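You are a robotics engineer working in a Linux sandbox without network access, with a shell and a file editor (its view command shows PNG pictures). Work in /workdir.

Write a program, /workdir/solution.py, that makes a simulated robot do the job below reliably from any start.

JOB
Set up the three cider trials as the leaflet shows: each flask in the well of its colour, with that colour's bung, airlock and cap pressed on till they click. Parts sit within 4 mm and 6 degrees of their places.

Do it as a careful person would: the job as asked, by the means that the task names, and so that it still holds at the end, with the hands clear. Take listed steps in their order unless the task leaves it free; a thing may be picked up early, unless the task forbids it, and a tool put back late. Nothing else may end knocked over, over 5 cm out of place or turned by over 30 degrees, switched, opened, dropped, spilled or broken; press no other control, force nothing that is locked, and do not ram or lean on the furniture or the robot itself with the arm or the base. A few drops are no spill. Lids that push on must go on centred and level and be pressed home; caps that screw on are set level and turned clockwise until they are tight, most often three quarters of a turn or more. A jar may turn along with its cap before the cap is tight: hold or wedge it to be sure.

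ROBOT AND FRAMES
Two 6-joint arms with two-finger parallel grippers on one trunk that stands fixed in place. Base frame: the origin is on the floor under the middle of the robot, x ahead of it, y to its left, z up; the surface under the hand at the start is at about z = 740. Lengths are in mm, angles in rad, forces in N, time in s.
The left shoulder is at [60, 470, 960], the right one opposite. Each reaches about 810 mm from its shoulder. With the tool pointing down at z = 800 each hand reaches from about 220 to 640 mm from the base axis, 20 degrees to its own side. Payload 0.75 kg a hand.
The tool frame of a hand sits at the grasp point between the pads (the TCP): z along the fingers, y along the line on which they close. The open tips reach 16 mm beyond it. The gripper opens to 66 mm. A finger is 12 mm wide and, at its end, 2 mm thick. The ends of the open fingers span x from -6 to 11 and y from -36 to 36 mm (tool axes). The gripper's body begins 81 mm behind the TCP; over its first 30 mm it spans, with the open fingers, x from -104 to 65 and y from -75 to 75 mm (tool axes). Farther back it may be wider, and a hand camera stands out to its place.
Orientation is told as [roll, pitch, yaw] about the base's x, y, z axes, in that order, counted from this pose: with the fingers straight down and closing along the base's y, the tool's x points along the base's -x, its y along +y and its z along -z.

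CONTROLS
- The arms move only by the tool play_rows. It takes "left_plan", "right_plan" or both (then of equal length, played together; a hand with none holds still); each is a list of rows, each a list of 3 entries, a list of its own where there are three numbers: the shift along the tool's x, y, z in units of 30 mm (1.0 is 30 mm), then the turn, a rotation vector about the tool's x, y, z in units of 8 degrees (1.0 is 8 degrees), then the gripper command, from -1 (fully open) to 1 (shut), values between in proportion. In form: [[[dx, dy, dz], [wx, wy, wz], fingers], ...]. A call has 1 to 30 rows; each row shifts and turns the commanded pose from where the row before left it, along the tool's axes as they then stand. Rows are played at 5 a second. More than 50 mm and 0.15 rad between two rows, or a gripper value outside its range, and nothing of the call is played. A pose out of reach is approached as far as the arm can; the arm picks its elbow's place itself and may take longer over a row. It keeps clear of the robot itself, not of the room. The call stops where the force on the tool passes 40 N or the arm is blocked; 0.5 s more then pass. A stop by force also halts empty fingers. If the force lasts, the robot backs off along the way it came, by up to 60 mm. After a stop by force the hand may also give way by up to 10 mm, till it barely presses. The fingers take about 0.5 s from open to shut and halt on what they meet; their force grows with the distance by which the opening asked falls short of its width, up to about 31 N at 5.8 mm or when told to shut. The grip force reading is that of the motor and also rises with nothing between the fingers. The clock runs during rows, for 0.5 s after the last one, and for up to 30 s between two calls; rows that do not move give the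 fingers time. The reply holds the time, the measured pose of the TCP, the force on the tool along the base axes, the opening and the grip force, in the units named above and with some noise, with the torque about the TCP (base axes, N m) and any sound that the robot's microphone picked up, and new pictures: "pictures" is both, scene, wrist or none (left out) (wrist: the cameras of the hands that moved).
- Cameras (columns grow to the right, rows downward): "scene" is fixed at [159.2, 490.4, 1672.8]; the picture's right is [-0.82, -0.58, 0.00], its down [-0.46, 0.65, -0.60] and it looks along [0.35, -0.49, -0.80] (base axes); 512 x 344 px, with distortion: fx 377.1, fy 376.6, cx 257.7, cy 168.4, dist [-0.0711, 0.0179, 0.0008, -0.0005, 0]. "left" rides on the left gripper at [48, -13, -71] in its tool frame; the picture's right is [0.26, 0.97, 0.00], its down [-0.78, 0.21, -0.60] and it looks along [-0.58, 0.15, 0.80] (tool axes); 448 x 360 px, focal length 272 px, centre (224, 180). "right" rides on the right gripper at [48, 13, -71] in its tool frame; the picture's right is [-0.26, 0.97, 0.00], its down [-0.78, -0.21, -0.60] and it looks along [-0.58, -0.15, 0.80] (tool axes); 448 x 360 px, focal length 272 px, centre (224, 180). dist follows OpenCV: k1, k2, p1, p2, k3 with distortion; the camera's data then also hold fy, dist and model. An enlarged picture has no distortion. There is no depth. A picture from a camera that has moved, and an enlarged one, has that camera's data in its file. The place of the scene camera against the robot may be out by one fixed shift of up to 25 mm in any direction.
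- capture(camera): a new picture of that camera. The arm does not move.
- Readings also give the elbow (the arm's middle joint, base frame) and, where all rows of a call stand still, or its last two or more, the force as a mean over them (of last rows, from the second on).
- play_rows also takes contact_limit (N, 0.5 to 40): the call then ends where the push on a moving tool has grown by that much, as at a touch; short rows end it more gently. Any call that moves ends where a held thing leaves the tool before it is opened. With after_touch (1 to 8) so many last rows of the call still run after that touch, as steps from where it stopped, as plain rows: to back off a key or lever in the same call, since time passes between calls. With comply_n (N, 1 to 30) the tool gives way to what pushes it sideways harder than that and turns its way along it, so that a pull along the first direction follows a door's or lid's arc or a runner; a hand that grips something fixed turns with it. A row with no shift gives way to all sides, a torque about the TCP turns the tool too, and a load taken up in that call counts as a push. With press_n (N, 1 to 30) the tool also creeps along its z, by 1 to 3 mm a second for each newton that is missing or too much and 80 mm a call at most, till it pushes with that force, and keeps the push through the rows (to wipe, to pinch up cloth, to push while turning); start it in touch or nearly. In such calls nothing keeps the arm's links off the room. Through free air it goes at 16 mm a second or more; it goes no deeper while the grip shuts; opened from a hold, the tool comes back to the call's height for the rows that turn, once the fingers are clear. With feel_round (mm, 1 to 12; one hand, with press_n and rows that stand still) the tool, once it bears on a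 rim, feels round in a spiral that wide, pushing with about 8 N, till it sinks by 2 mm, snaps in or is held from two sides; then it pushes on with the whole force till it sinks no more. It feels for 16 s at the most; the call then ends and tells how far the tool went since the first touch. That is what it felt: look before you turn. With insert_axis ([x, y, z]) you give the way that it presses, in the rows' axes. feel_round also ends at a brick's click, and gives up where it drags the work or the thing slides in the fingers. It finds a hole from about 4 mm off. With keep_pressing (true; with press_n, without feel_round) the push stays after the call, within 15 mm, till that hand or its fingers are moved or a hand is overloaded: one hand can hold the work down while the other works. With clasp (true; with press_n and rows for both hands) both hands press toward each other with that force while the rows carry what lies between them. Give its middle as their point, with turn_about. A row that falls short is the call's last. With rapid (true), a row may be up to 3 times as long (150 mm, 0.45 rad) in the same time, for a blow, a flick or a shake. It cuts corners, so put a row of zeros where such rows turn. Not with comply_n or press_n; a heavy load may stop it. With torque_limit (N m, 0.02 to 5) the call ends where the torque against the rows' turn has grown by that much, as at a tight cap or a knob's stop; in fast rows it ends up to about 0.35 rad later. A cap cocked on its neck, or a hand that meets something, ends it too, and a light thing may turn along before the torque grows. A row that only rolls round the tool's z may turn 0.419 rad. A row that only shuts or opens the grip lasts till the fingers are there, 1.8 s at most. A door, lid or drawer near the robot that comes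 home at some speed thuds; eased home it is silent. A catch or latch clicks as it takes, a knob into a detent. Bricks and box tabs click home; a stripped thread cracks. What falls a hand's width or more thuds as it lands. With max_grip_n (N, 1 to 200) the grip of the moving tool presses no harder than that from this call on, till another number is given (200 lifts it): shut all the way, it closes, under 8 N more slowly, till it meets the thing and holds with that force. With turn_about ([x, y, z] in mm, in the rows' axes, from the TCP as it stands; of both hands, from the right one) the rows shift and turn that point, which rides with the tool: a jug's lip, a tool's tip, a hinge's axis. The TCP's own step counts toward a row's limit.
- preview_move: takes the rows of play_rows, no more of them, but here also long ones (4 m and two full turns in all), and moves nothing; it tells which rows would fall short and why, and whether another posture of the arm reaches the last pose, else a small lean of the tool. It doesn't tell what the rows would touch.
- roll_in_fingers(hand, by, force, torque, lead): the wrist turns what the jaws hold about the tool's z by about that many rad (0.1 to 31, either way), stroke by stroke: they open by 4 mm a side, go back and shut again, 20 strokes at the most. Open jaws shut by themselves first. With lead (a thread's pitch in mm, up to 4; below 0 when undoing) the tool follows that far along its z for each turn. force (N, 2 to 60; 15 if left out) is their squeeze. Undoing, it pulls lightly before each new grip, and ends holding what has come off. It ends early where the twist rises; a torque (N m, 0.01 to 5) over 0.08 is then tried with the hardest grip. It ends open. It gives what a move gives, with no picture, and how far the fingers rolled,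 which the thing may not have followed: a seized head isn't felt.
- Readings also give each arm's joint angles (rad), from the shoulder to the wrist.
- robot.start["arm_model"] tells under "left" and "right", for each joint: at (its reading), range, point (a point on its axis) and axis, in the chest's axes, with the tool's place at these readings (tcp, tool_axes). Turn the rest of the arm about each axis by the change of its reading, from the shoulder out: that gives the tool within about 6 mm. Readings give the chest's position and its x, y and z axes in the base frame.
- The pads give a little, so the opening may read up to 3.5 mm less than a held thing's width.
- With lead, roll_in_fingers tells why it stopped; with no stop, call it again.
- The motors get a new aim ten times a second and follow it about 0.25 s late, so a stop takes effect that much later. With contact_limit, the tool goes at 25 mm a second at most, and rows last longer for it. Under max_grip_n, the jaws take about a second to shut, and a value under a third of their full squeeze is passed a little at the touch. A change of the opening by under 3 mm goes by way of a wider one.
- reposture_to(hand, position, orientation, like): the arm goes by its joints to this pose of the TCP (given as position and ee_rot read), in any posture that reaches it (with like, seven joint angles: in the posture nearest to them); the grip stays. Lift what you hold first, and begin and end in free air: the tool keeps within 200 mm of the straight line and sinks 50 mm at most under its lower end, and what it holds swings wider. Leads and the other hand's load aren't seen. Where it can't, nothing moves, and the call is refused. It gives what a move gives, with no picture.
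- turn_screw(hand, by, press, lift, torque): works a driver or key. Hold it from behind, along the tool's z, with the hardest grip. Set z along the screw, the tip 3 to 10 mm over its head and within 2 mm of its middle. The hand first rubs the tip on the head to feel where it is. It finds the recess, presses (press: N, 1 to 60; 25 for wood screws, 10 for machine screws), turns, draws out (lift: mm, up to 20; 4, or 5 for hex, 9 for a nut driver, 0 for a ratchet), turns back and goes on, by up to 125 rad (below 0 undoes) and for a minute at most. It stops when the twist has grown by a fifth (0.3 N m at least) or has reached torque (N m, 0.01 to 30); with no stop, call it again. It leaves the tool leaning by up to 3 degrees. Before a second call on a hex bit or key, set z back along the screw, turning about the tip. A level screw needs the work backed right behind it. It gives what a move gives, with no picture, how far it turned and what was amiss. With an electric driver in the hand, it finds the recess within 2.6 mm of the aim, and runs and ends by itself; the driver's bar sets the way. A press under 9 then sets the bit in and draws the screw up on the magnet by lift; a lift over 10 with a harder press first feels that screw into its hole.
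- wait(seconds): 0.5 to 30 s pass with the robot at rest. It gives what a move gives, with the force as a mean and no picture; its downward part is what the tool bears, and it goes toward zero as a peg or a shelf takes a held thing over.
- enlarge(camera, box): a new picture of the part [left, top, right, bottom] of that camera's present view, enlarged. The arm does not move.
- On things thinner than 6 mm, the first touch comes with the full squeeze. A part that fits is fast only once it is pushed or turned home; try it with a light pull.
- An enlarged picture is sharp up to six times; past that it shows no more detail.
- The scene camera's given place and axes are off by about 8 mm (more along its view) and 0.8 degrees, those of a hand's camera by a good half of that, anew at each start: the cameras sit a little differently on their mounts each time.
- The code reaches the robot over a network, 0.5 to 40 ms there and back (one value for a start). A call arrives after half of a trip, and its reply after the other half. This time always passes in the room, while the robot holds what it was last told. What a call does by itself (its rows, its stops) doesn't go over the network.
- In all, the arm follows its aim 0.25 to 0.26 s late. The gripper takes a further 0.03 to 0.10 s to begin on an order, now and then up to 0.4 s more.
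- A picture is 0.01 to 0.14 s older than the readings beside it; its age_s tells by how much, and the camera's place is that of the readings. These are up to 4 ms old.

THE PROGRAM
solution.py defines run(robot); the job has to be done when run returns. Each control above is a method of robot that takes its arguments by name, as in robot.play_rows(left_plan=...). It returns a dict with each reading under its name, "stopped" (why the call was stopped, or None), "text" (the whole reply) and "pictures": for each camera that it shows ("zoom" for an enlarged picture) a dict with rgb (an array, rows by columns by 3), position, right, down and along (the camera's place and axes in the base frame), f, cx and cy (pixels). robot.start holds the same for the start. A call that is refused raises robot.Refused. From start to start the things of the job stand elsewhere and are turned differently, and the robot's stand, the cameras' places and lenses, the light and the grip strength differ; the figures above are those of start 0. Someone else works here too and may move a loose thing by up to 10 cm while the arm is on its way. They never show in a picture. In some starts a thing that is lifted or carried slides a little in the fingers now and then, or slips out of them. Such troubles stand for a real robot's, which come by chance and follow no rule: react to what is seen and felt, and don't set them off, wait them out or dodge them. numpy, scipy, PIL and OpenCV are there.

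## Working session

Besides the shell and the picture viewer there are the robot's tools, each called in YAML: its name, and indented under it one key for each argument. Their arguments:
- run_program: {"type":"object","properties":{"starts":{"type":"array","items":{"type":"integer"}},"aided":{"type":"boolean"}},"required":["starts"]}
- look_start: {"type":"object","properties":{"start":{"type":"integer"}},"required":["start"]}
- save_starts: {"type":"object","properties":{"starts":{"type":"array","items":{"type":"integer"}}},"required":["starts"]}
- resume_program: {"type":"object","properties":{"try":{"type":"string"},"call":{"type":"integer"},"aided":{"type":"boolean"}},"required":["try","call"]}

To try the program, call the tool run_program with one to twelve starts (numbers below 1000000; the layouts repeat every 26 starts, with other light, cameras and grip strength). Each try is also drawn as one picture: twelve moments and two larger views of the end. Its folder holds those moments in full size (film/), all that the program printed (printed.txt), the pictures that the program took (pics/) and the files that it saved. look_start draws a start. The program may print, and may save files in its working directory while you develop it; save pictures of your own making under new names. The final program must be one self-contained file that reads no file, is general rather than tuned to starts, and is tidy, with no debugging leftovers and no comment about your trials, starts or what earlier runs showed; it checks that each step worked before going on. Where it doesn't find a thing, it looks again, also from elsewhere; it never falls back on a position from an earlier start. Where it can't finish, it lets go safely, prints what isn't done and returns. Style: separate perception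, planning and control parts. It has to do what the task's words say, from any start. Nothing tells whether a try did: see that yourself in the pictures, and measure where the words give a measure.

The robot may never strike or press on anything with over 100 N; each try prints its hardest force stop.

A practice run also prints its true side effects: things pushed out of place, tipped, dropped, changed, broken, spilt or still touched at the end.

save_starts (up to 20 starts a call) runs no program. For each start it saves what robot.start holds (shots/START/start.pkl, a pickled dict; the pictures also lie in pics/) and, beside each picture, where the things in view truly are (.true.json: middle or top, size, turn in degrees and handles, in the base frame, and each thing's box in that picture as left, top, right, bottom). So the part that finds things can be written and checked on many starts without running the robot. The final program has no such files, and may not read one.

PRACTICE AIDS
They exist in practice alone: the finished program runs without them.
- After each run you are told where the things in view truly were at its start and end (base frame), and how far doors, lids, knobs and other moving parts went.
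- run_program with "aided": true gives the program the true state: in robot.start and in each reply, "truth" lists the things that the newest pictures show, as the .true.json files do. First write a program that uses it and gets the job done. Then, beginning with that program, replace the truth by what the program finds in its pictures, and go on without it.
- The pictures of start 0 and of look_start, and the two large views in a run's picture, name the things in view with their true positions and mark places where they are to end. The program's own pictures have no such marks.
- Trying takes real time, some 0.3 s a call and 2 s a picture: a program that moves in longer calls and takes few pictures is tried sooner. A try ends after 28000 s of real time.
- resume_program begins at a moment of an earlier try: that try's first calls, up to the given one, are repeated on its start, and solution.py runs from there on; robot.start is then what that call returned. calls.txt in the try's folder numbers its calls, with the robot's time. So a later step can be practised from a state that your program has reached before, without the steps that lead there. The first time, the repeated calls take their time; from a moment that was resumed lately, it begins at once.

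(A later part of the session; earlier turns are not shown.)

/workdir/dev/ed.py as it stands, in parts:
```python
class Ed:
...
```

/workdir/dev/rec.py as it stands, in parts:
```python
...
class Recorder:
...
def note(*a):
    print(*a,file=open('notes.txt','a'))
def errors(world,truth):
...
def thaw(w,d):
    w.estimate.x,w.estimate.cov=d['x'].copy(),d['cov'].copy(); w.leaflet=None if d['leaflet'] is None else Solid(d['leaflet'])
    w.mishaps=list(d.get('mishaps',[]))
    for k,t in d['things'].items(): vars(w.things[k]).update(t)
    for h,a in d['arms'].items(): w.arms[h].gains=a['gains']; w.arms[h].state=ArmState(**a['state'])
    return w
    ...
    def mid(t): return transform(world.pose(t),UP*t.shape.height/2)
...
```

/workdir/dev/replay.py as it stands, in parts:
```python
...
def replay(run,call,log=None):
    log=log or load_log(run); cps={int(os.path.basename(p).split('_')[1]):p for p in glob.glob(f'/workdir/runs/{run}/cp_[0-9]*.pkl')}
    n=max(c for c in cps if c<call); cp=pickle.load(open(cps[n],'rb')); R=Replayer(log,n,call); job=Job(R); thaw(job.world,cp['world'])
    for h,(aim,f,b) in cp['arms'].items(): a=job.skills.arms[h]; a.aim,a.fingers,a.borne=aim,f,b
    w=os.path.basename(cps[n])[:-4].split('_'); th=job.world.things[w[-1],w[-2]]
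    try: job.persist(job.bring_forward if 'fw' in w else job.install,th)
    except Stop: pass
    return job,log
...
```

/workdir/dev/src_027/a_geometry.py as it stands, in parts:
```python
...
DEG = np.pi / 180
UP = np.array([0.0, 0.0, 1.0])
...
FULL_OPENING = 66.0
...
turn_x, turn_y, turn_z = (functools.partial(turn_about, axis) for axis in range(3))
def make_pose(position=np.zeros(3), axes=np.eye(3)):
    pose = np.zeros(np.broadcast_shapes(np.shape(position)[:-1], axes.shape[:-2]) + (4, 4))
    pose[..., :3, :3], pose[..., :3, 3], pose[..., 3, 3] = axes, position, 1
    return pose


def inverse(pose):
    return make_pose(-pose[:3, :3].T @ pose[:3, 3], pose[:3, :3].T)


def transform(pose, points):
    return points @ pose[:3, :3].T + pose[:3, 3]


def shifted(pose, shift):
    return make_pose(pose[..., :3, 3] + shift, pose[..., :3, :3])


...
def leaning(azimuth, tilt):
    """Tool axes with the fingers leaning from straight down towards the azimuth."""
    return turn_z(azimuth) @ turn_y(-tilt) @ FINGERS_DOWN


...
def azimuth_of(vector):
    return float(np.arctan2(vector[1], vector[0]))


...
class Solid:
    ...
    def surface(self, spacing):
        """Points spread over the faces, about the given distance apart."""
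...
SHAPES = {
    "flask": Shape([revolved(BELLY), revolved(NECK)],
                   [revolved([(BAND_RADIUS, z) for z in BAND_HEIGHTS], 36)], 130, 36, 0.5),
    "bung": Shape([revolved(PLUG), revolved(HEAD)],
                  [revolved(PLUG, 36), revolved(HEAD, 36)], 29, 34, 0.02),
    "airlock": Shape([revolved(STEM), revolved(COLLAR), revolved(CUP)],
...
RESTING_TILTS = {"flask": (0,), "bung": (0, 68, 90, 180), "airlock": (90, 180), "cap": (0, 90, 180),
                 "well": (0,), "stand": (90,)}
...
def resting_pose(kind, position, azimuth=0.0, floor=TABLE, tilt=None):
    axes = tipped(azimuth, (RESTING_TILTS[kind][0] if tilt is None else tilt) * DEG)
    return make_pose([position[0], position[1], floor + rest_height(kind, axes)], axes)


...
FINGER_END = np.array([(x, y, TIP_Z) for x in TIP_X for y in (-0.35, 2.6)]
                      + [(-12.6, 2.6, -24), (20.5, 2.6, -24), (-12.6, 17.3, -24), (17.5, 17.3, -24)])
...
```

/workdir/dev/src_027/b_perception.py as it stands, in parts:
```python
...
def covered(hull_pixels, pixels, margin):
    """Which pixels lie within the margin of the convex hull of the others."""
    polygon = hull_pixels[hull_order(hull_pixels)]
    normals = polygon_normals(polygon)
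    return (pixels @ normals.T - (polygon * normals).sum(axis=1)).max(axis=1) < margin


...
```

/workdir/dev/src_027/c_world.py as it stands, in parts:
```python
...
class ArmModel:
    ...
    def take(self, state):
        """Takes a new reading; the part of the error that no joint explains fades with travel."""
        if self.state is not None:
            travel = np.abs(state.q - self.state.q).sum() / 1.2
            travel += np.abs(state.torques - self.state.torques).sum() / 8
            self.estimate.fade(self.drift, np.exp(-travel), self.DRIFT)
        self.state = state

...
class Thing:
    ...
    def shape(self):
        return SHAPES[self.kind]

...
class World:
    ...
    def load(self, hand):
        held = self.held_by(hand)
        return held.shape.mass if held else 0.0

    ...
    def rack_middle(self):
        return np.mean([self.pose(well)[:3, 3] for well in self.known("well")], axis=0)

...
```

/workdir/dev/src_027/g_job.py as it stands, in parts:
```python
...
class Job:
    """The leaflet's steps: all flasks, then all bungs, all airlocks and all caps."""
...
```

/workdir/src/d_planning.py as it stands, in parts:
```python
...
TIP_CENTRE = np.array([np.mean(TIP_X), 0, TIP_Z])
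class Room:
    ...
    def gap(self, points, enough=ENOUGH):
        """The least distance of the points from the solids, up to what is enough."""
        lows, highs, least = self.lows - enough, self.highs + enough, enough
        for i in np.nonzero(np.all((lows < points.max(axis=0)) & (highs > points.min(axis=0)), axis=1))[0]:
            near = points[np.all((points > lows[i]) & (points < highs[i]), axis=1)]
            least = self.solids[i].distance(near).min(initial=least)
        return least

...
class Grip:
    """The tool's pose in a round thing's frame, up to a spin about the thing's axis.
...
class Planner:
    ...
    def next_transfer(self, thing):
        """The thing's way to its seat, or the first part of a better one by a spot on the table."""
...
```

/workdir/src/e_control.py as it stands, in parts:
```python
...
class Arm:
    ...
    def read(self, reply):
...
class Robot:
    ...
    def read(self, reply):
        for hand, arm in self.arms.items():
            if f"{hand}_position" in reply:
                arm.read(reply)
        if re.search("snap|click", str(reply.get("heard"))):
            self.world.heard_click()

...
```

View /workdir/dev/m.png

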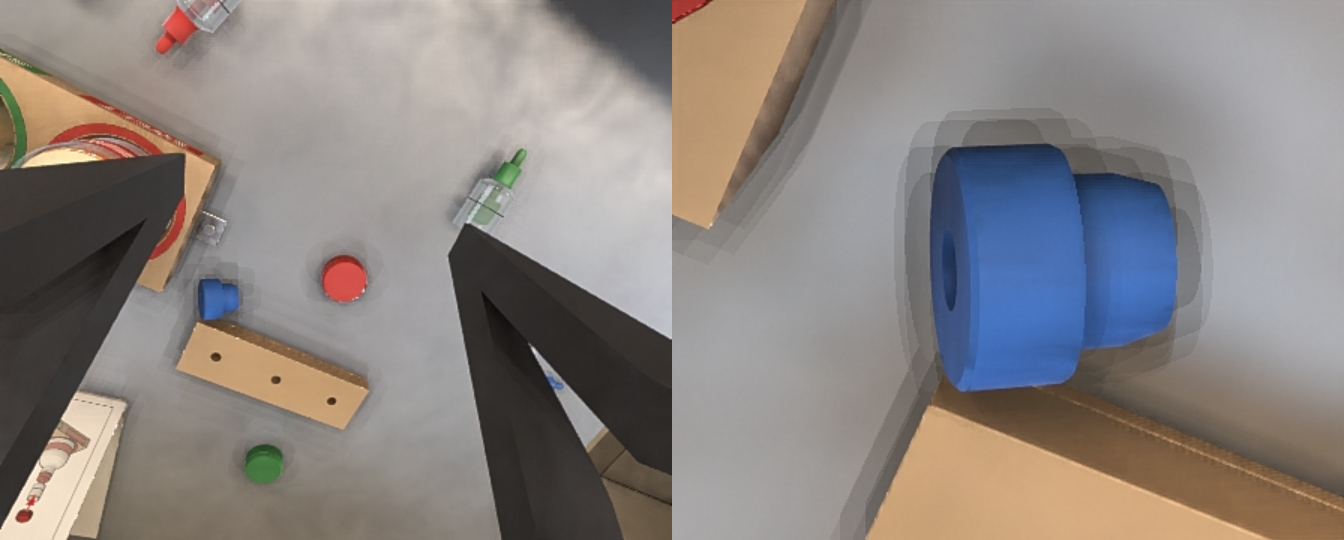

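```bash
cd /workdir; python - <<'E'
exec(open('/workdir/dev/ed.py').read())
with Ed('d') as e:
    e.between("# Where else a part can be held","@dataclass\nclass Stance",'''# Where else a part can be held: the height of a point on its axis, the tool's tilts from the axis, the angle of
# the closing line from square to the axis (both in degrees), the width there, and a cost.
HOLDS = {
    "flask": [],
    "bung": [(24, range(0, 66, 5), 0, 34, 0.5), (22, range(70, 151, 10), 0, 34, 4.0),
             (20, range(155, 176, 10), 0, 34, 6.0), (8, range(70, 181, 10), 0, 24.8, 5.0),
             (14.5, range(70, 111, 10), 90, 29, 5.0)],
    "cap": [(10, range(0, 66, 5), 0, 39, 0.5), (8, range(70, 151, 10), 0, 39, 4.0),
            (6, range(155, 176, 10), 0, 39, 6.0), (8, range(70, 111, 10), 90, 16, 5.0)],
    "airlock": [*((height, range(30, 151, 10), 0, 32, 0.5) for height in (39, 49, 60, 70)),
                (21, range(60, 151, 5), 0, 15.6, 1.0), (8, range(60, 121, 10), 0, 7.6, 3.0)],
}


@functools.cache
def makeshift_grips(kind):
    """Grips that only serve to move a part: on any hold, also askew or with one finger close by."""
    skin, grips = np.vstack([solid.surface(3) for solid in SHAPES[kind].body]), []
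    for height, tilts, closing, width, cost in HOLDS[kind]:
        for tilt, roll in itertools.product(tilts, range(0, 360, 10)):
            axes = leaning(0, tilt * DEG) @ turn_z(roll * DEG)
            skew = abs(np.arcsin(min(abs(axes[2, 1]), 1)) / DEG - closing)
            pose = make_pose(UP * height - axes @ (TIP_CENTRE - 4.5 * UP), axes)
            local = transform(inverse(pose), skin)
            between = local[covered(FINGER_END[:, ::2], local[:, ::2], 0.0), 1]
            spare = np.ptp(between) - width
            for gaps in ((6, 6), (2, 8), (8, 2)) if skew < 36 and -2 < spare < 14 else ():
                low, high = between.min() - gaps[0], between.max() + gaps[1]
                price = cost + 0.1 * abs(spare) + (skew / 24) ** 2 + 1.5 * (gaps[0] != gaps[1])
                if high - low < FULL_OPENING and (tilt % 180 or roll == 0):
                    grips.append(Grip(shifted(pose, axes[:, 1] * (low + high) / 2), (width, width + max(spare, 0)),
                                      high - low, price, square=False))
    return grips


''')
E
cat dev/ed.py; sed -n '/^@functools.cache/,/^class Site/p' src/d_planning.py | tail -22
cat > dev/cover.py <<'E'
exec(open('/workdir/dev/replay.py').read())
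import time
np.set_printoptions(suppress=True,precision=1,linewidth=200)
kind=sys.argv[1]; N=int(sys.argv[2]); rng=np.random.default_rng(int(sys.argv[3]) if len(sys.argv)>3 else 0)
cps=[p for p in sorted(glob.glob(f'runs/02[47]_*/cp_*_blue_{kind}.pkl')) if '_fw_' not in p]
print(len(makeshift_grips(kind)),'grips')
bad=[];costs=[]
for i in range(N):
    p=cps[rng.integers(len(cps))]; cp=pickle.load(open(p,'rb'))
    class R: start=cp['start']; Refused=Exception
    job=Job(R); w=thaw(job.world,cp['world']); th=w.things[kind,'blue']; mid=w.rack_middle()
    room=job.planner.room(without=[th])
    while True:
        tilt=rng.choice(RESTING_TILTS[kind] if kind!='airlock' else (90,)); pos=(rng.uniform(260,mid[0]+170),mid[1]+rng.uniform(-330,380))
        pose=resting_pose(kind,pos,rng.uniform(0,2*np.pi),tilt=tilt); gap=room.gap(transform(pose,th.shape.skin))
        if gap>0 and (gap<8 or rng.random()<0.08): break
    th.base,th.place,th.last_seen=pose,'table',pose[:3,3]; w.estimate.x[th.numbers]=0
    t=time.time(); tr=job.planner.next_transfer(th); t=time.time()-t
    if not tr or tr.take.cost>9: print(p.split('/')[1],'tilt',tilt,'rel',pose[:3,3]-mid,'abs',pose[:2,3],'az',round(azimuth_of(pose[:3,2])/DEG),'gap %.1f'%gap,tr and round(tr.take.cost,1),'%.1fs'%t,flush=True)
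    costs.append(tr.take.cost if tr else np.inf)
costs=np.array(costs); print(kind,'none',np.isinf(costs).mean(),'>9',(costs>9).mean())
E
(python dev/cover.py bung 60 > dev/c1.txt &  python dev/cover.py cap 60 > dev/c2.txt; wait); cat dev/c1.txt dev/c2.txt
```

```text
class Ed:
    def __init__(s,n): import glob; s.p=glob.glob(f'/workdir/src/{n}_*.py')[0] if len(n)==1 else n; s.s=open(s.p).read()
    def __enter__(s): return s
    def __exit__(s,t,*a):
        if t is None: open(s.p,'w').write(s.s)
    def rep(s,old,new):
        assert s.s.count(old)==1,(s.s.count(old),old); s.s=s.s.replace(old,new)
    def all(s,old,new):
        assert old in s.s,old; s.s=s.s.replace(old,new)
    def between(s,a,b,new):
        i=s.s.index(a); j=s.s.index(b,i) if b else len(s.s); s.s=s.s[:i]+new+s.s[j:]
            for gaps in ((6, 6), (2, 8), (8, 2)) if skew < 36 and -2 < spare < 14 else ():
                low, high = between.min() - gaps[0], between.max() + gaps[1]
                price = cost + 0.1 * abs(spare) + (skew / 24) ** 2 + 1.5 * (gaps[0] != gaps[1])
                if high - low < FULL_OPENING and (tilt % 180 or roll == 0):
                    grips.append(Grip(shifted(pose, axes[:, 1] * (low + high) / 2), (width, width + max(spare, 0)),
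                                      high - low, price, square=False))
    return grips


@dataclass
class Stance:
    """A hand holding a thing at one place, and how wide it can open there."""
    hand: str
    grip: Grip
    pose: np.ndarray
    tool: np.ndarray
    q: np.ndarray
    opening: float
    cost: float


class Site:
2916 grips
024_start44 tilt 68 rel [ 97.7  85.3 -22. ] abs [593.3  83.2] az 172 gap 6.1 13.8 25.2s
027_start29 tilt 90 rel [ 75.8 -98.1 -15. ] abs [570.8  -4.3] az -52 gap 11.4 13.5 5.5s
bung none 0.0 >9 0.03333333333333333
2163 grips
024_start42 tilt 90 rel [140.4 201.3 -12.4] abs [629.2  -1. ] az -50 gap 6.1 None 0.4s
027_start36 tilt 0 rel [ 80.9  14.7 -32. ] abs [578.   20.5] az 0 gap 3.7 None 2.6s
027_start49 tilt 0 rel [ 82.6 -57.4 -32.1] abs [577.  -58.7] az 0 gap 5.3 None 3.3s
027_start34 tilt 0 rel [ 82.  -94.2 -32. ] abs [630.6  54.3] az 0 gap 5.0 None 1.3s
027_start42 tilt 180 rel [168.5 182.8 -15.8] abs [657.6 -18.9] az 122 gap 6.3 None 0.3s
027_start43 tilt 0 rel [102.9 -86.3 -32. ] abs [596.4  14.9] az 0 gap 25.3 None 1.3s
cap none 0.1 >9 0.1
```

```bash
cd /workdir; (python dev/cover.py airlock 70 > dev/c1.txt &  python dev/cover.py bung 70 5 > dev/c2.txt; wait); cat dev/c1.txt dev/c2.txt; grep -h "slipped" runs/02[2-7]*/notes.txt | wc -l; ls -d runs/02[2347]* | wc -l; for f in runs/02[2347]*/notes.txt; do grep -H "SETBACK.*slipped" $f | sed 's/notes.txt//'; done
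```

```text
3864 grips
027_start47 tilt 90 rel [ 83.5 -35.6 -16. ] abs [577.4 -32.2] az -96 gap 1.3 13.3 18.6s
027_start34 tilt 90 rel [ 134.9 -141.   -16. ] abs [683.6   7.6] az -166 gap 0.2 11.3 2.3s
024_start42 tilt 90 rel [ 94.1  67.9 -15.9] abs [ 583.  -134.2] az 104 gap 0.5 15.4 24.4s
027_start36 tilt 90 rel [ 84.6   0.1 -16. ] abs [581.4   5.9] az -97 gap 0.7 None 13.3s
027_start34 tilt 90 rel [ 62.3 -54.7 -16. ] abs [610.7  94.1] az 17 gap 3.7 None 13.0s
027_start34 tilt 90 rel [ 86.    6.2 -16. ] abs [634.4 155. ] az -95 gap 5.5 None 18.6s
airlock none 0.04285714285714286 >9 0.08571428571428572
2916 grips
027_start36 tilt 180 rel [91.9 35.9 -3.1] abs [588.3  41.8] az 103 gap 17.6 None 4.8s
024_start42 tilt 90 rel [102.2 112.3 -15. ] abs [591. -90.] az 86 gap 8.0 11.5 6.8s
027_start36 tilt 180 rel [ 84.1 -64.3  -3.1] abs [580.5 -58.5] az -64 gap 8.3 18.2 3.5s
024_start51 tilt 90 rel [145.5  -8.3 -14.9] abs [633.8  -8.3] az 138 gap 37.5 12.2 2.8s
bung none 0.014285714285714285 >9 0.05714285714285714
19
36
runs/022_start6/:[451] SETBACK in put_home: the green cap slipped out of the fingers
runs/023_start30/:[109] SETBACK in take: the red flask slipped out of the fingers
runs/024_start28/:[82] SETBACK in take: the green flask slipped out of the fingers
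runs/024_start28/:[168] SETBACK in take: the blue flask slipped out of the fingers
runs/024_start42/:[280] SETBACK in put_home: the red bung slipped out of the fingers
runs/024_start61/:[403] SETBACK in put_home: the red airlock slipped out of the fingers
runs/027_start31/:[431] SETBACK in put_home: the green airlock slipped out of the fingers
runs/027_start34/:[403] SETBACK in put_home: the blue airlock slipped out of the fingers
runs/027_start49/:[87] SETBACK in put_home: the green flask slipped out of the fingers
runs/027_start73/:[295] SETBACK in put_home: the blue bung slipped out of the fingers
```

```bash
cd /workdir; sed -n 1,330p src/b_perception.py
```

```text
# ======================================================================================
# Perception
# ======================================================================================

class Lens:
    """How a camera's view maps to its picture."""

    def __init__(self, data):
        self.focal, self.centre = data["f"], np.array([data["cx"], data["cy"]])
        self.size = np.array(data["rgb"].shape[1::-1])

    def project(self, camera, points):
        local = (points - camera[:3, 3]) @ camera[:3, :3]
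        return self.centre + self.focal * local[..., :2] / np.maximum(local[..., 2:], 1.0)

    def rays(self, camera, pixels):
        flat = (np.atleast_2d(pixels) - self.centre) / self.focal
        return np.column_stack([flat, np.ones(len(flat))]) @ camera[:3, :3].T

    def on_plane(self, camera, pixel, z):
        """Where the pixel's ray meets the level plane, or None."""
        ray = self.rays(camera, pixel)[0]
        length = (z - camera[2, 3]) / min(ray[2], -1e-6)
        return camera[:3, 3] + ray * length if 0 < length < 1200 else None

    def contains(self, pixels, border=3):
        return np.all((pixels > border) & (pixels < self.size - border), axis=-1)


class Picture(Lens):
    """A hand camera's picture, with the arms' states when it was taken."""

    def __init__(self, hand, data, states):
        super().__init__(data)
        self.hand, self.states, self.rgb = hand, states, data["rgb"]

    def sort_colours(self, gains):
        """Makes a mask and a map of strength for each colour, and paler masks for glare and lettered labels."""
        smooth = cv2.GaussianBlur((self.rgb * (gains / np.float32(255))).astype(np.float32), (0, 0), 0.6)
        hue, saturation, self.value = cv2.split(cv2.cvtColor(smooth, cv2.COLOR_RGB2HSV))

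        def mask(first_hue, last_hue, least_saturation):
            in_range = (hue - first_hue) % 360 < (last_hue - first_hue) % 360
            return (in_range & (saturation > least_saturation) & (self.value > 0.1)).astype(np.uint8)

        self.masks = {"red": mask(340, 13, 0.38), "green": mask(80, 165, 0.22), "blue": mask(200, 245, 0.36),
                      "wood": mask(18, 44, 0.26), "foam": mask(28, 75, 0.1)}
        self.pale = {"red": mask(320, 13, 0.2), "green": mask(72, 175, 0.12), "blue": mask(195, 290, 0.2)}
        self.labels = {name: pale & cv2.dilate(self.masks[name], np.ones((21, 21))) for name, pale in self.pale.items()}
        r, g, b = cv2.split(smooth)
        self.strength = {"red": r - 2 * g + b, "green": 2 * g - r - b, "blue": b - (r + g) / 2, "wood": r - b}


def sample(image, pixels):
    return ndimage.map_coordinates(image, [pixels[..., 1] - 0.5, pixels[..., 0] - 0.5],
                                   order=1, mode="nearest", output=np.float32)


def white_balance(images):
    """Gains that make the table grey."""
    pixels = np.vstack([image[::4, ::4].reshape(-1, 3) for image in images]).astype(np.float32)
    top = pixels.max(axis=1)
    grey = np.median(pixels[(np.ptp(pixels, axis=1) < 0.25 * top) & (top > 80) & (top < 245)], axis=0)
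    return np.nan_to_num(grey.mean() / grey, nan=1.0)


def find_edges(mask, strength, pixels, normals, reach):
    """How far along each outward normal the mask ends, and whether it does so within reach."""
    steps = np.arange(-reach - 2, reach + 2.01, 0.5)
    lines = pixels[:, None] + normals[:, None] * steps[None, :, None]
    inside = sample(mask, lines) > 0.5
    leaves = (inside[:, :-1] & ~inside[:, 1:])[:, 4:-4]
    nearest = np.where(leaves, np.abs(steps[4:-5] + 0.25), np.inf).argmin(axis=1) + 4
    window = nearest[:, None] + np.arange(-4, 5)
    fall = np.take_along_axis(-np.diff(sample(strength, lines), axis=1), window, axis=1)
    weight = np.maximum(fall, 0) ** 2 + 1e-9
    return (weight * (steps[window] + 0.25)).sum(axis=1) / weight.sum(axis=1), leaves.any(axis=1)


def polygon_normals(polygon):
    """Outward normals of a convex polygon's sides."""
    sides = np.roll(polygon, -1, axis=0) - polygon
    normals = np.column_stack([sides[:, 1], -sides[:, 0]])
    normals /= np.linalg.norm(normals, axis=1, keepdims=True) + 1e-9
    return normals * np.sign((normals * (polygon - polygon.mean(axis=0))).sum())


def hull_order(pixels):
    return cv2.convexHull(pixels.astype(np.float32), returnPoints=False)[:, 0]


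def covered(hull_pixels, pixels, margin):
    """Which pixels lie within the margin of the convex hull of the others."""
    polygon = hull_pixels[hull_order(hull_pixels)]
    normals = polygon_normals(polygon)
    return (pixels @ normals.T - (polygon * normals).sum(axis=1)).max(axis=1) < margin


def silhouette(sections, project):
    """Points on the outline of a union of convex sections, with its normals in the picture."""
    images = [project(section) for section in sections]
    all_points, all_normals = [], []
    for section, image in zip(sections, images):
        order = hull_order(image)
        corners, polygon = section[order], image[order]
        lengths = np.linalg.norm(np.roll(polygon, -1, axis=0) - polygon, axis=1) + 1e-9
        run = np.concatenate([[0], np.cumsum(lengths)])
        stations = np.linspace(0, run[-1], int(np.clip(run[-1] / 2, 16, 64)), endpoint=False)
        side = np.searchsorted(run, stations, "right") - 1
        share = ((stations - run[side]) / lengths[side])[:, None]
        points = corners[side] * (1 - share) + np.roll(corners, -1, axis=0)[side] * share
        free = np.ones(len(points), bool)
        for neighbour in images:
            if neighbour is not image:
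                free &= ~covered(neighbour, project(points), 0.7)
        all_points.append(points[free])
        all_normals.append(polygon_normals(polygon)[side][free])
    return np.vstack(all_points), np.vstack(all_normals)


def ring_outline(project):
    """Both edges of a well's painted ring."""
    inner, outer = (circle(radius, 0, 40) for radius in RING_RADII)
    normals = [polygon_normals(project(edge)) for edge in (inner, outer)]
    normals = [n + np.roll(n, 1, axis=0) for n in normals]
    normals = np.vstack([-normals[0], normals[1]])
    return np.vstack([inner, outer]), normals / (np.linalg.norm(normals, axis=1, keepdims=True) + 1e-9)


def band_outline(project, eye):
    """The edges of that side of a flask's label which faces the eye."""
    half = np.arccos(min(BAND_RADIUS / max(norm(eye[:2]), 1.0), 0.99))
    low, high = BAND_HEIGHTS

    def on_band(angle, z):
        angle, z = np.broadcast_arrays(azimuth_of(eye) + angle, z)
        return np.column_stack([BAND_RADIUS * np.cos(angle), BAND_RADIUS * np.sin(angle), z])

    arc, post = np.linspace(-0.85, 0.85, 24) * half, np.linspace(low + 3, high - 3, 7)
    edges = [(on_band(arc, z), on_band(arc + 0.02, z), on_band(arc, (low + high) / 2)) for z in (low, high)]
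    edges += [(on_band(a, post), on_band(a, post + 1), on_band(a * 0.7, post)) for a in (-half, half)]
    points, ahead, inward = (np.vstack(part) for part in zip(*edges))
    along = project(ahead) - project(points)
    normals = np.column_stack([along[:, 1], -along[:, 0]]) / (np.linalg.norm(along, axis=1)[:, None] + 1e-9)
    return points, normals * np.sign((normals * (project(points) - project(inward))).sum(axis=1))[:, None]


def airlock_outline(project, eye):
    """Stem and collar, and which of their points the clear cup leaves bare. Seen from the cup's open end,
    the outline is rather that of the bell inside."""
    airlock, (radius, top) = SHAPES["airlock"], CUP[-1]
    points, normals = silhouette(airlock.marks, project)
    bare = ~airlock.body[-1].hides(eye, points, 0.3)
    if eye[2] > top + 20:
        bell, bell_normals = silhouette([revolved(BELL, 36)], project)
        at_mouth = bell + (eye - bell) * (top - bell[:, 2:]) / (eye[2] - bell[:, 2:])
        seen = np.linalg.norm(at_mouth[:, :2], axis=1) < radius - 1.5
        if seen.mean() > 0.25:
            return np.vstack([points[bare], bell[seen]]), np.vstack([normals[bare], bell_normals[seen]]), True
    return points, normals, bare


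@dataclass
class Scene:
    """What can keep a thing's outline from being seen: solids, and parts of its own colour."""
    solids: list
    same_colour: list = field(default_factory=list)


def outline(kind, pose, picture, camera, scene):
    """The outline of a thing's coloured parts: local points, normals, and which are in sight."""
    def project(local):
        return picture.project(camera, transform(pose, local))

    eye, bare = transform(inverse(pose), camera[:3, 3]), True
    if kind == "well":
        points, normals = ring_outline(project)
    elif kind == "flask":
        points, normals = band_outline(project, eye)
        bare = np.arctan2(eye[2] - BAND_HEIGHTS[0], norm(eye[:2]) - BAND_RADIUS) < 68 * DEG
    elif kind == "airlock":
        points, normals, bare = airlock_outline(project, eye)
    else:
        points, normals = silhouette(SHAPES[kind].marks, project)
    pixels, placed = project(points), transform(pose, points)
    in_sight = bare & picture.contains(pixels) & ((placed - camera[:3, 3]) @ camera[:3, 2] > 20)
    ray = placed.mean(axis=0) - camera[:3, 3]
    spread = np.linalg.norm(points - points.mean(axis=0), axis=1).max()
    for solid in scene.solids:
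        towards = solid.centre - camera[:3, 3]
        if norm(towards - ray * np.clip(towards @ ray / (ray @ ray), 0, 1)) < solid.radius + spread + 2:
            in_sight &= ~solid.hides(camera[:3, 3], placed, 0.5)
    for mark in scene.same_colour:
        if np.all((mark - camera[:3, 3]) @ camera[:3, 2] > 20):
            in_sight &= ~covered(picture.project(camera, mark), pixels, 2.0)
    return points, normals, in_sight


def nudged(pose, change):
    """The pose shifted in its parent's frame and tipped about its own x and y."""
    return make_pose(pose[:3, 3] + change[:3], pose[:3, :3] @ rotation([change[3], change[4], 0]))


# The share of an outline that must lie on edges: for a thing that is expected there, and for a new find.
MATCH_TO_TRACK = {"flask": 0.5, "stand": 0.6, "well": 0.7, "bung": 0.62, "airlock": 0.68, "cap": 0.58}
MATCH_TO_FIND = {"flask": 0.6, "stand": 0.7, "well": 0.8, "bung": 0.8, "airlock": 0.8, "cap": 0.8}


@dataclass
class Sighting:
    """A shape fitted to a picture, with the edges that bear it out."""
    kind: str
    colour: str
    pose: np.ndarray
    points: np.ndarray
    normals: np.ndarray
    edges: np.ndarray
    scale: float
    swelling: float
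    in_sight: float
    match: float
    vividness: float

    @property
    def clear(self):
        return self.in_sight > 0.85 and self.scale > 1.3

    @property
    def tumbled(self):
        return self.pose[2, 2] < (-0.7 if self.kind in ("airlock", "stand") else 0.7)

    @property
    def convincing(self):
        flawless = self.match > 0.95 and self.kind in ("bung", "cap")
        return (self.match > MATCH_TO_FIND[self.kind] and self.in_sight > (0.35 if flawless else 0.5)
                and abs(self.swelling) < 0.8 + 0.6 * self.scale and (self.clear or not self.tumbled))

    @property
    def score(self):
        return self.match + 0.25 * self.in_sight + self.vividness - 0.04 * self.tumbled


def fit_outline(kind, colour, guess, spread, reach, picture, camera, scene):
    """Moves the guess, within about its spread, till its outline lies on the picture's edges."""
    middle = transform(guess, SHAPES[kind].marks[-1].mean(axis=0))
    depth = (middle - camera[:3, 3]) @ camera[:3, 2]
    if depth < 40:
        return None
    scale = picture.focal / depth
    mask = picture.labels[colour] if kind == "flask" else picture.masks[colour]
    if kind in ("flask", "stand"):
        mask = cv2.morphologyEx(mask, cv2.MORPH_CLOSE, np.ones((int(3 * scale) * 2 + 3,) * 2, np.uint8))
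    tolerance = max(1.3, (1.6 if kind in ("flask", "stand") else 0.9) * scale)
    reaches = np.geomspace(max(reach * scale, 2 * tolerance), 1.5 * tolerance, 6)
    change, spread = np.zeros(6), np.append(spread, 0.6 + 0.3 * scale)
    for step, span in enumerate([*reaches, tolerance]):
        pose = nudged(guess, change)
        points, normals, in_sight = outline(kind, pose, picture, camera, scene)
        if in_sight.sum() < 8:
            return None
        points, normals = points[in_sight], normals[in_sight]
        pixels = picture.project(camera, transform(pose, points))
        where = picture.strength[colour], pixels + normals * change[5], normals, span
        offsets, found = find_edges(mask, *where)
        if kind in ("bung", "cap"):
            pale_offsets, pale_found = find_edges(picture.pale[colour], *where)
            offsets, found = np.where(found, offsets, pale_offsets), found | pale_found
        if found.sum() < 8:
            return None
        if step == len(reaches):
            break
        slopes = np.column_stack([
            ((picture.project(camera, transform(nudged(guess, change + d), points)) - pixels)
             * normals).sum(axis=1) / d.sum() for d in np.diag([0.1, 0.1, 0.1, 1e-3, 1e-3, 0])[:5]]
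            + [np.ones(len(points))])
        weights = found / (1 + (offsets / (0.5 * span)) ** 2) * 24 / len(points) / (0.2 * span) ** 2
        normal = slopes.T @ (slopes * weights[:, None]) + np.diag(spread ** -2.0)
        change += np.linalg.solve(normal, slopes.T @ (weights * offsets) - change / spread ** 2)
    found &= np.abs(offsets) < tolerance
    edges = pixels + normals * (offsets + change[5])[:, None]
    vividness = sample(picture.strength[colour], edges - normals * 2.5 * scale).mean()
    return Sighting(kind, colour, pose, points[found], normals[found], edges[found],
                    scale, change[5], in_sight.mean(), found.mean(), vividness)


def shows_colour(kind, colour, pose, picture, camera, scene):
    """Whether the picture has a part's colour just inside most of the outline that it would have."""
    points, normals, in_sight = outline(kind, pose, picture, camera, scene)
    inside = picture.project(camera, transform(pose, points)) - 3 * normals
    return sample(picture.pale[colour], inside[in_sight]).mean() > 0.75


def end_looks_right(sighting, picture, camera, strictly):
    """Whether that end of a bung or cap which faces the camera is holed, plain or hollow, as it should be.

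    None if the view is too flat to tell. Only if taken strictly is a cap's top checked for being hollow.
    """
    slant = angle_between(sighting.pose[:3, 2], camera[:3, 3] - sighting.pose[:3, 3])
    if abs(slant - 90 * DEG) < 22 * DEG:
        return None
    on_top = slant < 90 * DEG

    def shades(*radii):
        rings = revolved([(radius, SHAPES[sighting.kind].height * on_top) for radius in radii])
        return sample(picture.value, picture.project(camera, transform(sighting.pose, rings)))

    holed = np.percentile(shades(1, 3), 25) < 0.8 * np.median(shades(11 if on_top else 7.5))
    darkest, brightest = np.percentile(shades(7.5, 10, 12, 14), [10, 90])
    hollow = darkest < 0.7 * brightest
    if sighting.kind == "bung":
        return bool(holed)
    return bool(not (holed or strictly and hollow) if on_top else hollow)


def shows_foam(sighting, picture, camera):
    """Whether the foam on the cider is where a sighted flask would have it."""
    pixels = picture.project(camera, transform(sighting.pose, revolved([(14, FOAM_HEIGHT), (28, FOAM_HEIGHT)])))
    return (sample(picture.masks["foam"], pixels) * picture.contains(pixels)).mean() > 0.45


def foam_is_elsewhere(pose, picture, camera):
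    """Whether a picture from close above a flask in that pose lacks the rim of its foam."""
    inner, outer = (picture.project(camera, transform(pose, circle(radius, FOAM_HEIGHT, 72))) for radius in (27, 46))
    framed = picture.contains(inner) & picture.contains(outer)
    if framed.sum() < 8:
        return False
    inner, outer = inner[framed], outer[framed]
    within, without = (np.column_stack([sample(plane, ring) for plane in cv2.split(picture.rgb)])
                       for ring in (inner, outer))
    differs = np.linalg.norm(without - np.median(within, axis=0), axis=1) > 30
```

```bash
cd /workdir; sed -n 330,470p src/b_perception.py; cat dev/full.py dev/res.py dev/drop.py dev/build.py; for f in runs/02[2347]*/notes.txt; do grep -H -B1 "SETBACK.*slipped" $f | grep -o "^runs[^/]*/[^/]*\|\[[0-9]*\].*stopped in row [0-9]*" | tr '\n' ' '; done
```

```text
    differs = np.linalg.norm(without - np.median(within, axis=0), axis=1) > 30
    return np.mean((sample(picture.masks["foam"], inner) > 0.5) & differs) < 0.45


def resting_spread(pose, across, height, tilt):
    return np.array([across, across, height, tilt, 0.5 if is_lying(pose) else tilt])


def on_table(position):
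    return all(low < value < high for value, (low, high) in zip(position, TABLE_AREA))


def template_guesses(kind, mask, picture, camera):
    """Places where the mask, seen from above, looks most like a well's ring or like the stand."""
    cell = 3.0
    xs, ys = (np.arange(low, high, cell) for low, high in TABLE_AREA)
    z = TABLE + {"well": RACK_HEIGHT, "stand": 17}[kind]
    grid = np.stack(np.meshgrid(xs, ys, [z], indexing="ij"), axis=-1)[:, :, 0]
    pixels = picture.project(camera, grid)
    above = sample(mask, pixels) * picture.contains(pixels)
    u, v = np.mgrid[-36:37, -36:37] * cell
    guesses = []
    for azimuth in np.arange(0, np.pi, 10 * DEG) if kind == "stand" else [0.0]:
        if kind == "stand":
            c, s = np.cos(azimuth), np.sin(azimuth)
            beyond = np.maximum(np.abs(u * c + v * s) - 85, np.abs(v * c - u * s) - 26)
        else:
            beyond = np.abs(np.hypot(u, v) - np.mean(RING_RADII)) - 4
        core, surround = beyond < 0, (beyond > 6) & (beyond < 18)
        response = cv2.filter2D(above, -1, (core / core.sum() - surround / surround.sum()).astype(np.float32))
        i, j = np.unravel_index(response.argmax(), response.shape)
        guesses.append((response[i, j], resting_pose(kind, (xs[i], ys[j]), azimuth)))
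    strength, pose = max(guesses, key=lambda guess: guess[0])
    return [pose] if strength > (0.5 if kind == "stand" else 0.15) else []


def patches(mask, picture, camera, height, least, most):
    """The mask's patches whose area (mm2) at that height is within bounds: their pixels, place and scale."""
    _, labels, stats, centroids = cv2.connectedComponentsWithStats(mask)
    for label in np.nonzero(stats[1:, cv2.CC_STAT_AREA] >= 20)[0] + 1:
        spot = picture.on_plane(camera, centroids[label] + 0.5, height)
        if spot is not None and on_table(spot):
            scale = picture.focal / ((spot - camera[:3, 3]) @ camera[:3, 2])
            if least < stats[label, cv2.CC_STAT_AREA] / scale ** 2 < most:
                yield (labels == label).astype(np.uint8), spot, scale


def flask_guesses(mask, picture, camera):
    """Places where a flask's label could explain a patch of the mask."""
    mask = cv2.morphologyEx(mask, cv2.MORPH_CLOSE, np.ones((5, 5), np.uint8))
    return [resting_pose("flask", spot + turn_z(azimuth_of(spot - camera[:3, 3])) @ [28, side, 0])
            for _, spot, _ in patches(mask, picture, camera, TABLE + np.mean(BAND_HEIGHTS), 200, 4000)
            for side in (0, -22, 22)]


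def part_guesses(kind, tilts, floor, mask, picture, camera):
    """Poses on a level floor in which a part could explain the thickest places of the mask's patches."""
    middle = UP * {"bung": 22, "airlock": 21, "cap": 11}[kind]
    least_area, thinnest = (70, 3) if kind == "airlock" else (350, 7)
    resting = [(resting_pose(kind, (0, 0), azimuth, floor, tilt), middle)
               for tilt in tilts for azimuth in azimuths_for(tilt, 8)]
    standing = [(make_pose(UP * (floor + 4)), UP * z) for z in (20, 61) if kind == "airlock" and floor == TABLE]
    guesses = []
    for patch, _, scale in patches(mask, picture, camera, floor + 16, least_area, 3000):
        depth = cv2.distanceTransform(patch, cv2.DIST_L2, 5) / scale
        for _ in range(3):
            row, column = np.unravel_index(depth.argmax(), depth.shape)
            thickness = depth.max()
            if thickness < thinnest:
                break
            for pose, point in resting * int(kind != "airlock" or thickness < 13) + standing * int(thickness < 17):
                spot = picture.on_plane(camera, [column + 0.5, row + 0.5], transform(pose, point)[2])
                if spot is not None:
                    guesses.append(shifted(pose, spot - transform(pose, point)))
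            cv2.circle(depth, (int(column), int(row)), int(max(24, 1.6 * thickness) * scale), 0, -1)
    return guesses


def finger_edges(darkest, picture, mount, reach):
    """Outline points of the open fingertips in the tool frame, their normals and their edges."""
    points, normals = [], []
    for frame in finger_frames(picture.states[picture.hand].opening):
        tip, tip_normals = silhouette([transform(frame, FINGER_END)], lambda p: picture.project(mount, p))
        near_end = tip[:, 2] > -14
        points.append(tip[near_end])
        normals.append(tip_normals[near_end])
    points, normals = np.vstack(points), np.vstack(normals)
    pixels = picture.project(mount, points)
    level = cv2.threshold((darkest * 255).clip(0, 255).astype(np.uint8), 0, 255, cv2.THRESH_OTSU)[0] / 255
    offsets, found = find_edges((darkest < level).astype(np.uint8), -darkest, pixels, normals, reach)
    found &= picture.contains(pixels)
    return points[found], normals[found], (pixels + normals * offsets[:, None])[found]


def triangulate(shots):
    """Points in space from the features that pairs of pictures share; shots are (picture, camera)."""
    sift, matcher = cv2.SIFT_create(), cv2.BFMatcher()
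    features = []
    for picture, camera in shots:
        keys, descriptors = sift.detectAndCompute(cv2.cvtColor(picture.rgb, cv2.COLOR_RGB2GRAY), None)
        if len(keys) > 10:
            rays = picture.rays(camera, np.array([key.pt for key in keys]) + 0.5)
            features.append((camera[:3, 3], rays / np.linalg.norm(rays, axis=1, keepdims=True), descriptors))
    points = []
    for (eye_a, rays_a, seen_a), (eye_b, rays_b, seen_b) in itertools.combinations(features, 2):
        for best, second in matcher.knnMatch(seen_a, seen_b, k=2):
            a, b = rays_a[best.queryIdx], rays_b[best.trainIdx]
            if best.distance < 0.8 * second.distance and a @ b < np.cos(8 * DEG):
                lengths = np.linalg.solve([[1, -a @ b], [a @ b, -1]], [(eye_b - eye_a) @ a, (eye_b - eye_a) @ b])
                ends = eye_a + a * lengths[0], eye_b + b * lengths[1]
                if lengths.min() > 120 and norm(ends[0] - ends[1]) < 5:
                    points.append(np.mean(ends, axis=0))
    return np.reshape(points, (-1, 3))


def find_leaflet(points, rack):
    """The leaning sheet on which most of the raised points behind the rack lie, as a solid, or None."""
    raised = (points[:, 2] > TABLE + 15) & (points[:, 2] < TABLE + LEAFLET_HEIGHT)
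    points = points[raised & (points[:, 0] > rack[0] + RACK_REACH + 25)]
    if len(points) < 15:
        return None
    fits = []
    for yaw in np.arange(-35, 35.1, 0.5) * DEG:
        local = points @ turn_z(yaw)
        feet = local[:, 0] - (local[:, 2] - TABLE) * np.tan(LEAFLET_LEAN)
        votes = np.exp(-0.5 * ((feet[:, None] - feet) / 4) ** 2)
        on_sheet = votes[votes.sum(axis=1).argmax()] > 0.2
        fits.append((votes.sum(axis=1).max(), yaw, np.median(feet[on_sheet]), local[on_sheet, 1]))
    strength, yaw, foot, along = max(fits, key=lambda fit: fit[0])
    if strength < 12:
        return None
    within = (along > along[:, None] - 5) & (along < along[:, None] + LEAFLET_WIDTH - 15)
    first, last = np.percentile(along[within[within.sum(axis=1).argmax()]], [2, 98])
    sides = (min(last + 15 - LEAFLET_WIDTH, first - 15), max(first - 15 + LEAFLET_WIDTH, last + 15))
    top = box((foot + LEAFLET_HEIGHT * np.tan(LEAFLET_LEAN),), sides, (TABLE + LEAFLET_HEIGHT,))
    return Solid(np.vstack([box((foot, foot + LEAFLET_DEPTH), sides, (TABLE,)), top]) @ turn_z(yaw).T)
import traceback
def wrap(cls,name,before=None,after=None):
    f=getattr(cls,name)
    def g(s,*a,**k):
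        if before: before(s,*a,**k)
        try: r=f(s,*a,**k)
        except Setback as e:
            if not getattr(e,'noted',0): note(f'[{len(REC.log)-1}] SETBACK in {name}:',e); e.noted=1; STAT.append(f'{len(REC.log)-1}:{e}')
            raise
        if after: after(s,r,*a,**k)
        return r
    setattr(cls,name,g)
STAT=[]
def _inst(s,t):
    note(f'=== install {t} t={time.time()-T0:.0f}s'); checkpoint(s.skills,REC,f'{len(REC.log)-1}_{t.colour}_{t.kind}')
wrap(Job,'install',_inst); wrap(Job,'bring_forward',lambda s,t:(note(f'=== forward {t} t={time.time()-T0:.0f}s'),checkpoint(s.skills,REC,f'{len(REC.log)-1}_fw_{t.colour}_{t.kind}'))); wrap(Skills,'set_down',lambda s,t,st:(note(f'set_down {t} at {st.pose[:3,3].round()}'),STAT.append(f'relay {t.colour[0]}{t.kind[0]}')))
wrap(Skills,'survey',None,lambda s,r:(note('survey',sum(n in('capture','enlarge') for n,_,_ in REC.log),f'{time.time()-T0:.0f}s',errors(s.world,REC.truth),s.world.leaflet is not None),checkpoint(s,REC,'survey')))
wrap(Skills,'take',lambda s,t,st:note(f'take {t} {st.hand} cost {st.cost:.2f} widths {np.array(st.grip.widths)} sq {st.grip.square} q {st.q} open {st.opening:.0f} at {st.pose[:3,3].round()} z {st.tool[:3,2]}'))
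wrap(Skills,'put_home',lambda s,t,st:note(f'put_home {t} cost {st.cost:.2f} open {st.opening:.0f} z {st.tool[:3,2]}'))
wrap(Skills,'press',None,lambda s,r,t:(note(f'press {t} {r} {s.world.off_seat(t)}'),r or STAT.append(f'{len(REC.log)-1}:noclick {t}')))
trace(Robot,'call',lambda s,r,c,**k:'') if 0 else None
_call=Robot.call
def _c(s,c,**k):
    r=_call(s,c,**k)
    if r.get('heard') or r.get('stopped'): note(f'[{len(REC.log)-1}] heard {r.get("heard")} stopped {r.get("stopped")}')
    return r
Robot.call=_c
_run=run
def run(robot):
    global REC,T0
    REC=robot=Recorder(robot); T0=time.time()
    try: _run(robot)
    except Exception: note(traceback.format_exc()); STAT.append('CRASH')
    finally:
        print(f'{time.time()-T0:.0f}s',len(robot.log),'calls;',' | '.join(x[:48] for x in STAT)[:900])
        note(f'END {time.time()-T0:.0f}s cpu {time.process_time():.0f}s',len(robot.log),'calls;',' | '.join(STAT)); robot.save()
FLASKPICS=False
def _run(robot):
    path=open('/workdir/dev/arg.txt').read().split()[0]
    sk,cp=resume(robot,path); job=Job.__new__(Job)
    job.skills,job.world,job.planner=sk,sk.world,sk.planner
    job.steps=[job.world.things[k,c] for k in STACK for c in COLOURS]; job.brought_forward,job.reasons=set(),{}
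    sk.survey=lambda: None
    try: job.do()
    finally: job.finish()
FLASKPICS=False
def tumble(job,t,target,rng):
    sk,w,pl=job.skills,job.world,job.planner
    def plan(t): return best_transfer(pl.site_of(t,pl.room(without=[t]),grips=[g for g in GRIPS[t.kind] if abs(g.pose[2,2])<0.75]))
    tr=sk.approach(t,plan)
    if not tr: return
    sk.take(t,tr.take); h=t.place; arm=sk.arms[h]; room=pl.room()
    spots=[p[:3,3] for p,c in pl.free_spots(t,room) if c==0 and p[0,3]>300 and room.gap(p[None,:3,3]+[0,0,10],100)>75]
    loc=w.local_pose(t); opts=[]
    for _ in range(60000):
        R=Rotation.random(random_state=rng).as_matrix()
        if abs(angle_between(R@loc[:3,2],UP)/DEG-target)>7 or abs(R[2,1])>0.3: continue
        p=spots[rng.integers(len(spots))]+UP*rng.uniform(30,110)
        q=arm.model.posture(make_pose(p,R))
        if np.isfinite(q).all() and room.clearance(arm.kinematics,q,66)>10 and not pl.in_the_way(h,q): opts.append((p[2]+30*arm.kinematics.strain(q,False),q))
    opts.sort(key=lambda o:o[0]); note('drop options',len(opts))
    path=next(filter(None,(pl.route(h,q) for _,q in opts[:10])),None)
    if path is None: return job.empty_hands()
    sk.travel(h,path); note('drop',t,'tilt',angle_between(w.pose(t)[:3,2],UP)/DEG,'at',w.pose(t)[:3,3])
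    w.lost(t); arm.set_opening(66); arm.borne=0.0
    job.back_off(h)
    name=f'{t.colour} {t.kind}'
    def view(c,el,dist):
        tools,lines=pl.views_of(h,c,dist); qs=arm.model.posture(tools); L=np.linalg.norm(lines,axis=1)
        cost=np.abs(np.arcsin(-lines[:,2]/L)/DEG-el)/8+np.abs(L/dist-1)*4+arm.kinematics.strain(qs,False)+rng.uniform(0,1,len(L))
        for i in np.argsort(cost)[:60]:
            if pl.room().clearance(arm.kinematics,qs[i],66)>30 and tools[i][2,3]>790 and not pl.in_the_way(h,qs[i]) and (path:=pl.route(h,qs[i])):
                sk.travel(h,path); pic=sk.robot.picture(h); w.observe(pic,[x for x in w.known() if x is not t]); return True
    view(t.last_seen,60,330)
    for el,d in ((45,300),(70,160),(45,160)):
        tt=REC.truth[name]; c=np.array(tt['centre'])
        if view(c,el,d):
            win=pl.window(h,c+box(*[(-32,32)]*3))
            if win: sk.robot.picture(h,win)
            note(f'[{len(REC.log)-1}] tumbled',name,REC.truth[name]); checkpoint(sk,REC,f'{len(REC.log)-1}_tv')
    t.place='table'; t.base=make_pose(np.array(REC.truth[name]['centre'])-UP*10); w.estimate.fade(t.numbers,0,np.ones(5)); return t
def _run(robot):
    job=Job(robot); job.skills.survey(); rng=np.random.default_rng(int(job.skills.arms['left'].q[0]*1e6)%1000); done=[]
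    for (kind,colour),target in zip(itertools.product(('cap','bung'),COLOURS),(140,135,92,140,90,110)):
        try: done.append(tumble(job,job.world.things[kind,colour],target,rng))
        except Setback as e: note('SETBACK',e); [job.back_off(h) for h in HANDS]; job.empty_hands()
    for t in filter(None,done): job.world.lost(t)
    checkpoint(job.skills,REC,'tumbled')
import sys,glob
parts=sorted(glob.glob('/workdir/src/[a-z]_*.py'))+[f'/workdir/dev/{n}.py' for n in sys.argv[1:]]
open('/workdir/solution.py','w').write('\n\n'.join(open(p).read().strip('\n')+'\n' for p in parts))
runs/022_start6 [451] heard None stopped stopped in row 12 runs/022_start6 runs/023_start30 runs/023_start30 runs/024_start28 [82] heard None stopped stopped in row 7 runs/024_start28 runs/024_start28 [168] heard None stopped stopped in row 7 runs/024_start28 runs/024_start42 [280] heard thud, thud stopped stopped in row 15 runs/024_start42 runs/024_start61 [403] heard thud stopped stopped in row 18 runs/024_start61 runs/027_start31 [431] heard None stopped stopped in row 9 runs/027_start31 runs/027_start34 [403] heard thud, thud stopped stopped in row 13 runs/027_start34 runs/027_start49 [87] heard None stopped stopped in row 9 runs/027_start49 runs/027_start73 [295] heard None stopped stopped in row 12 runs/027_start73 
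```

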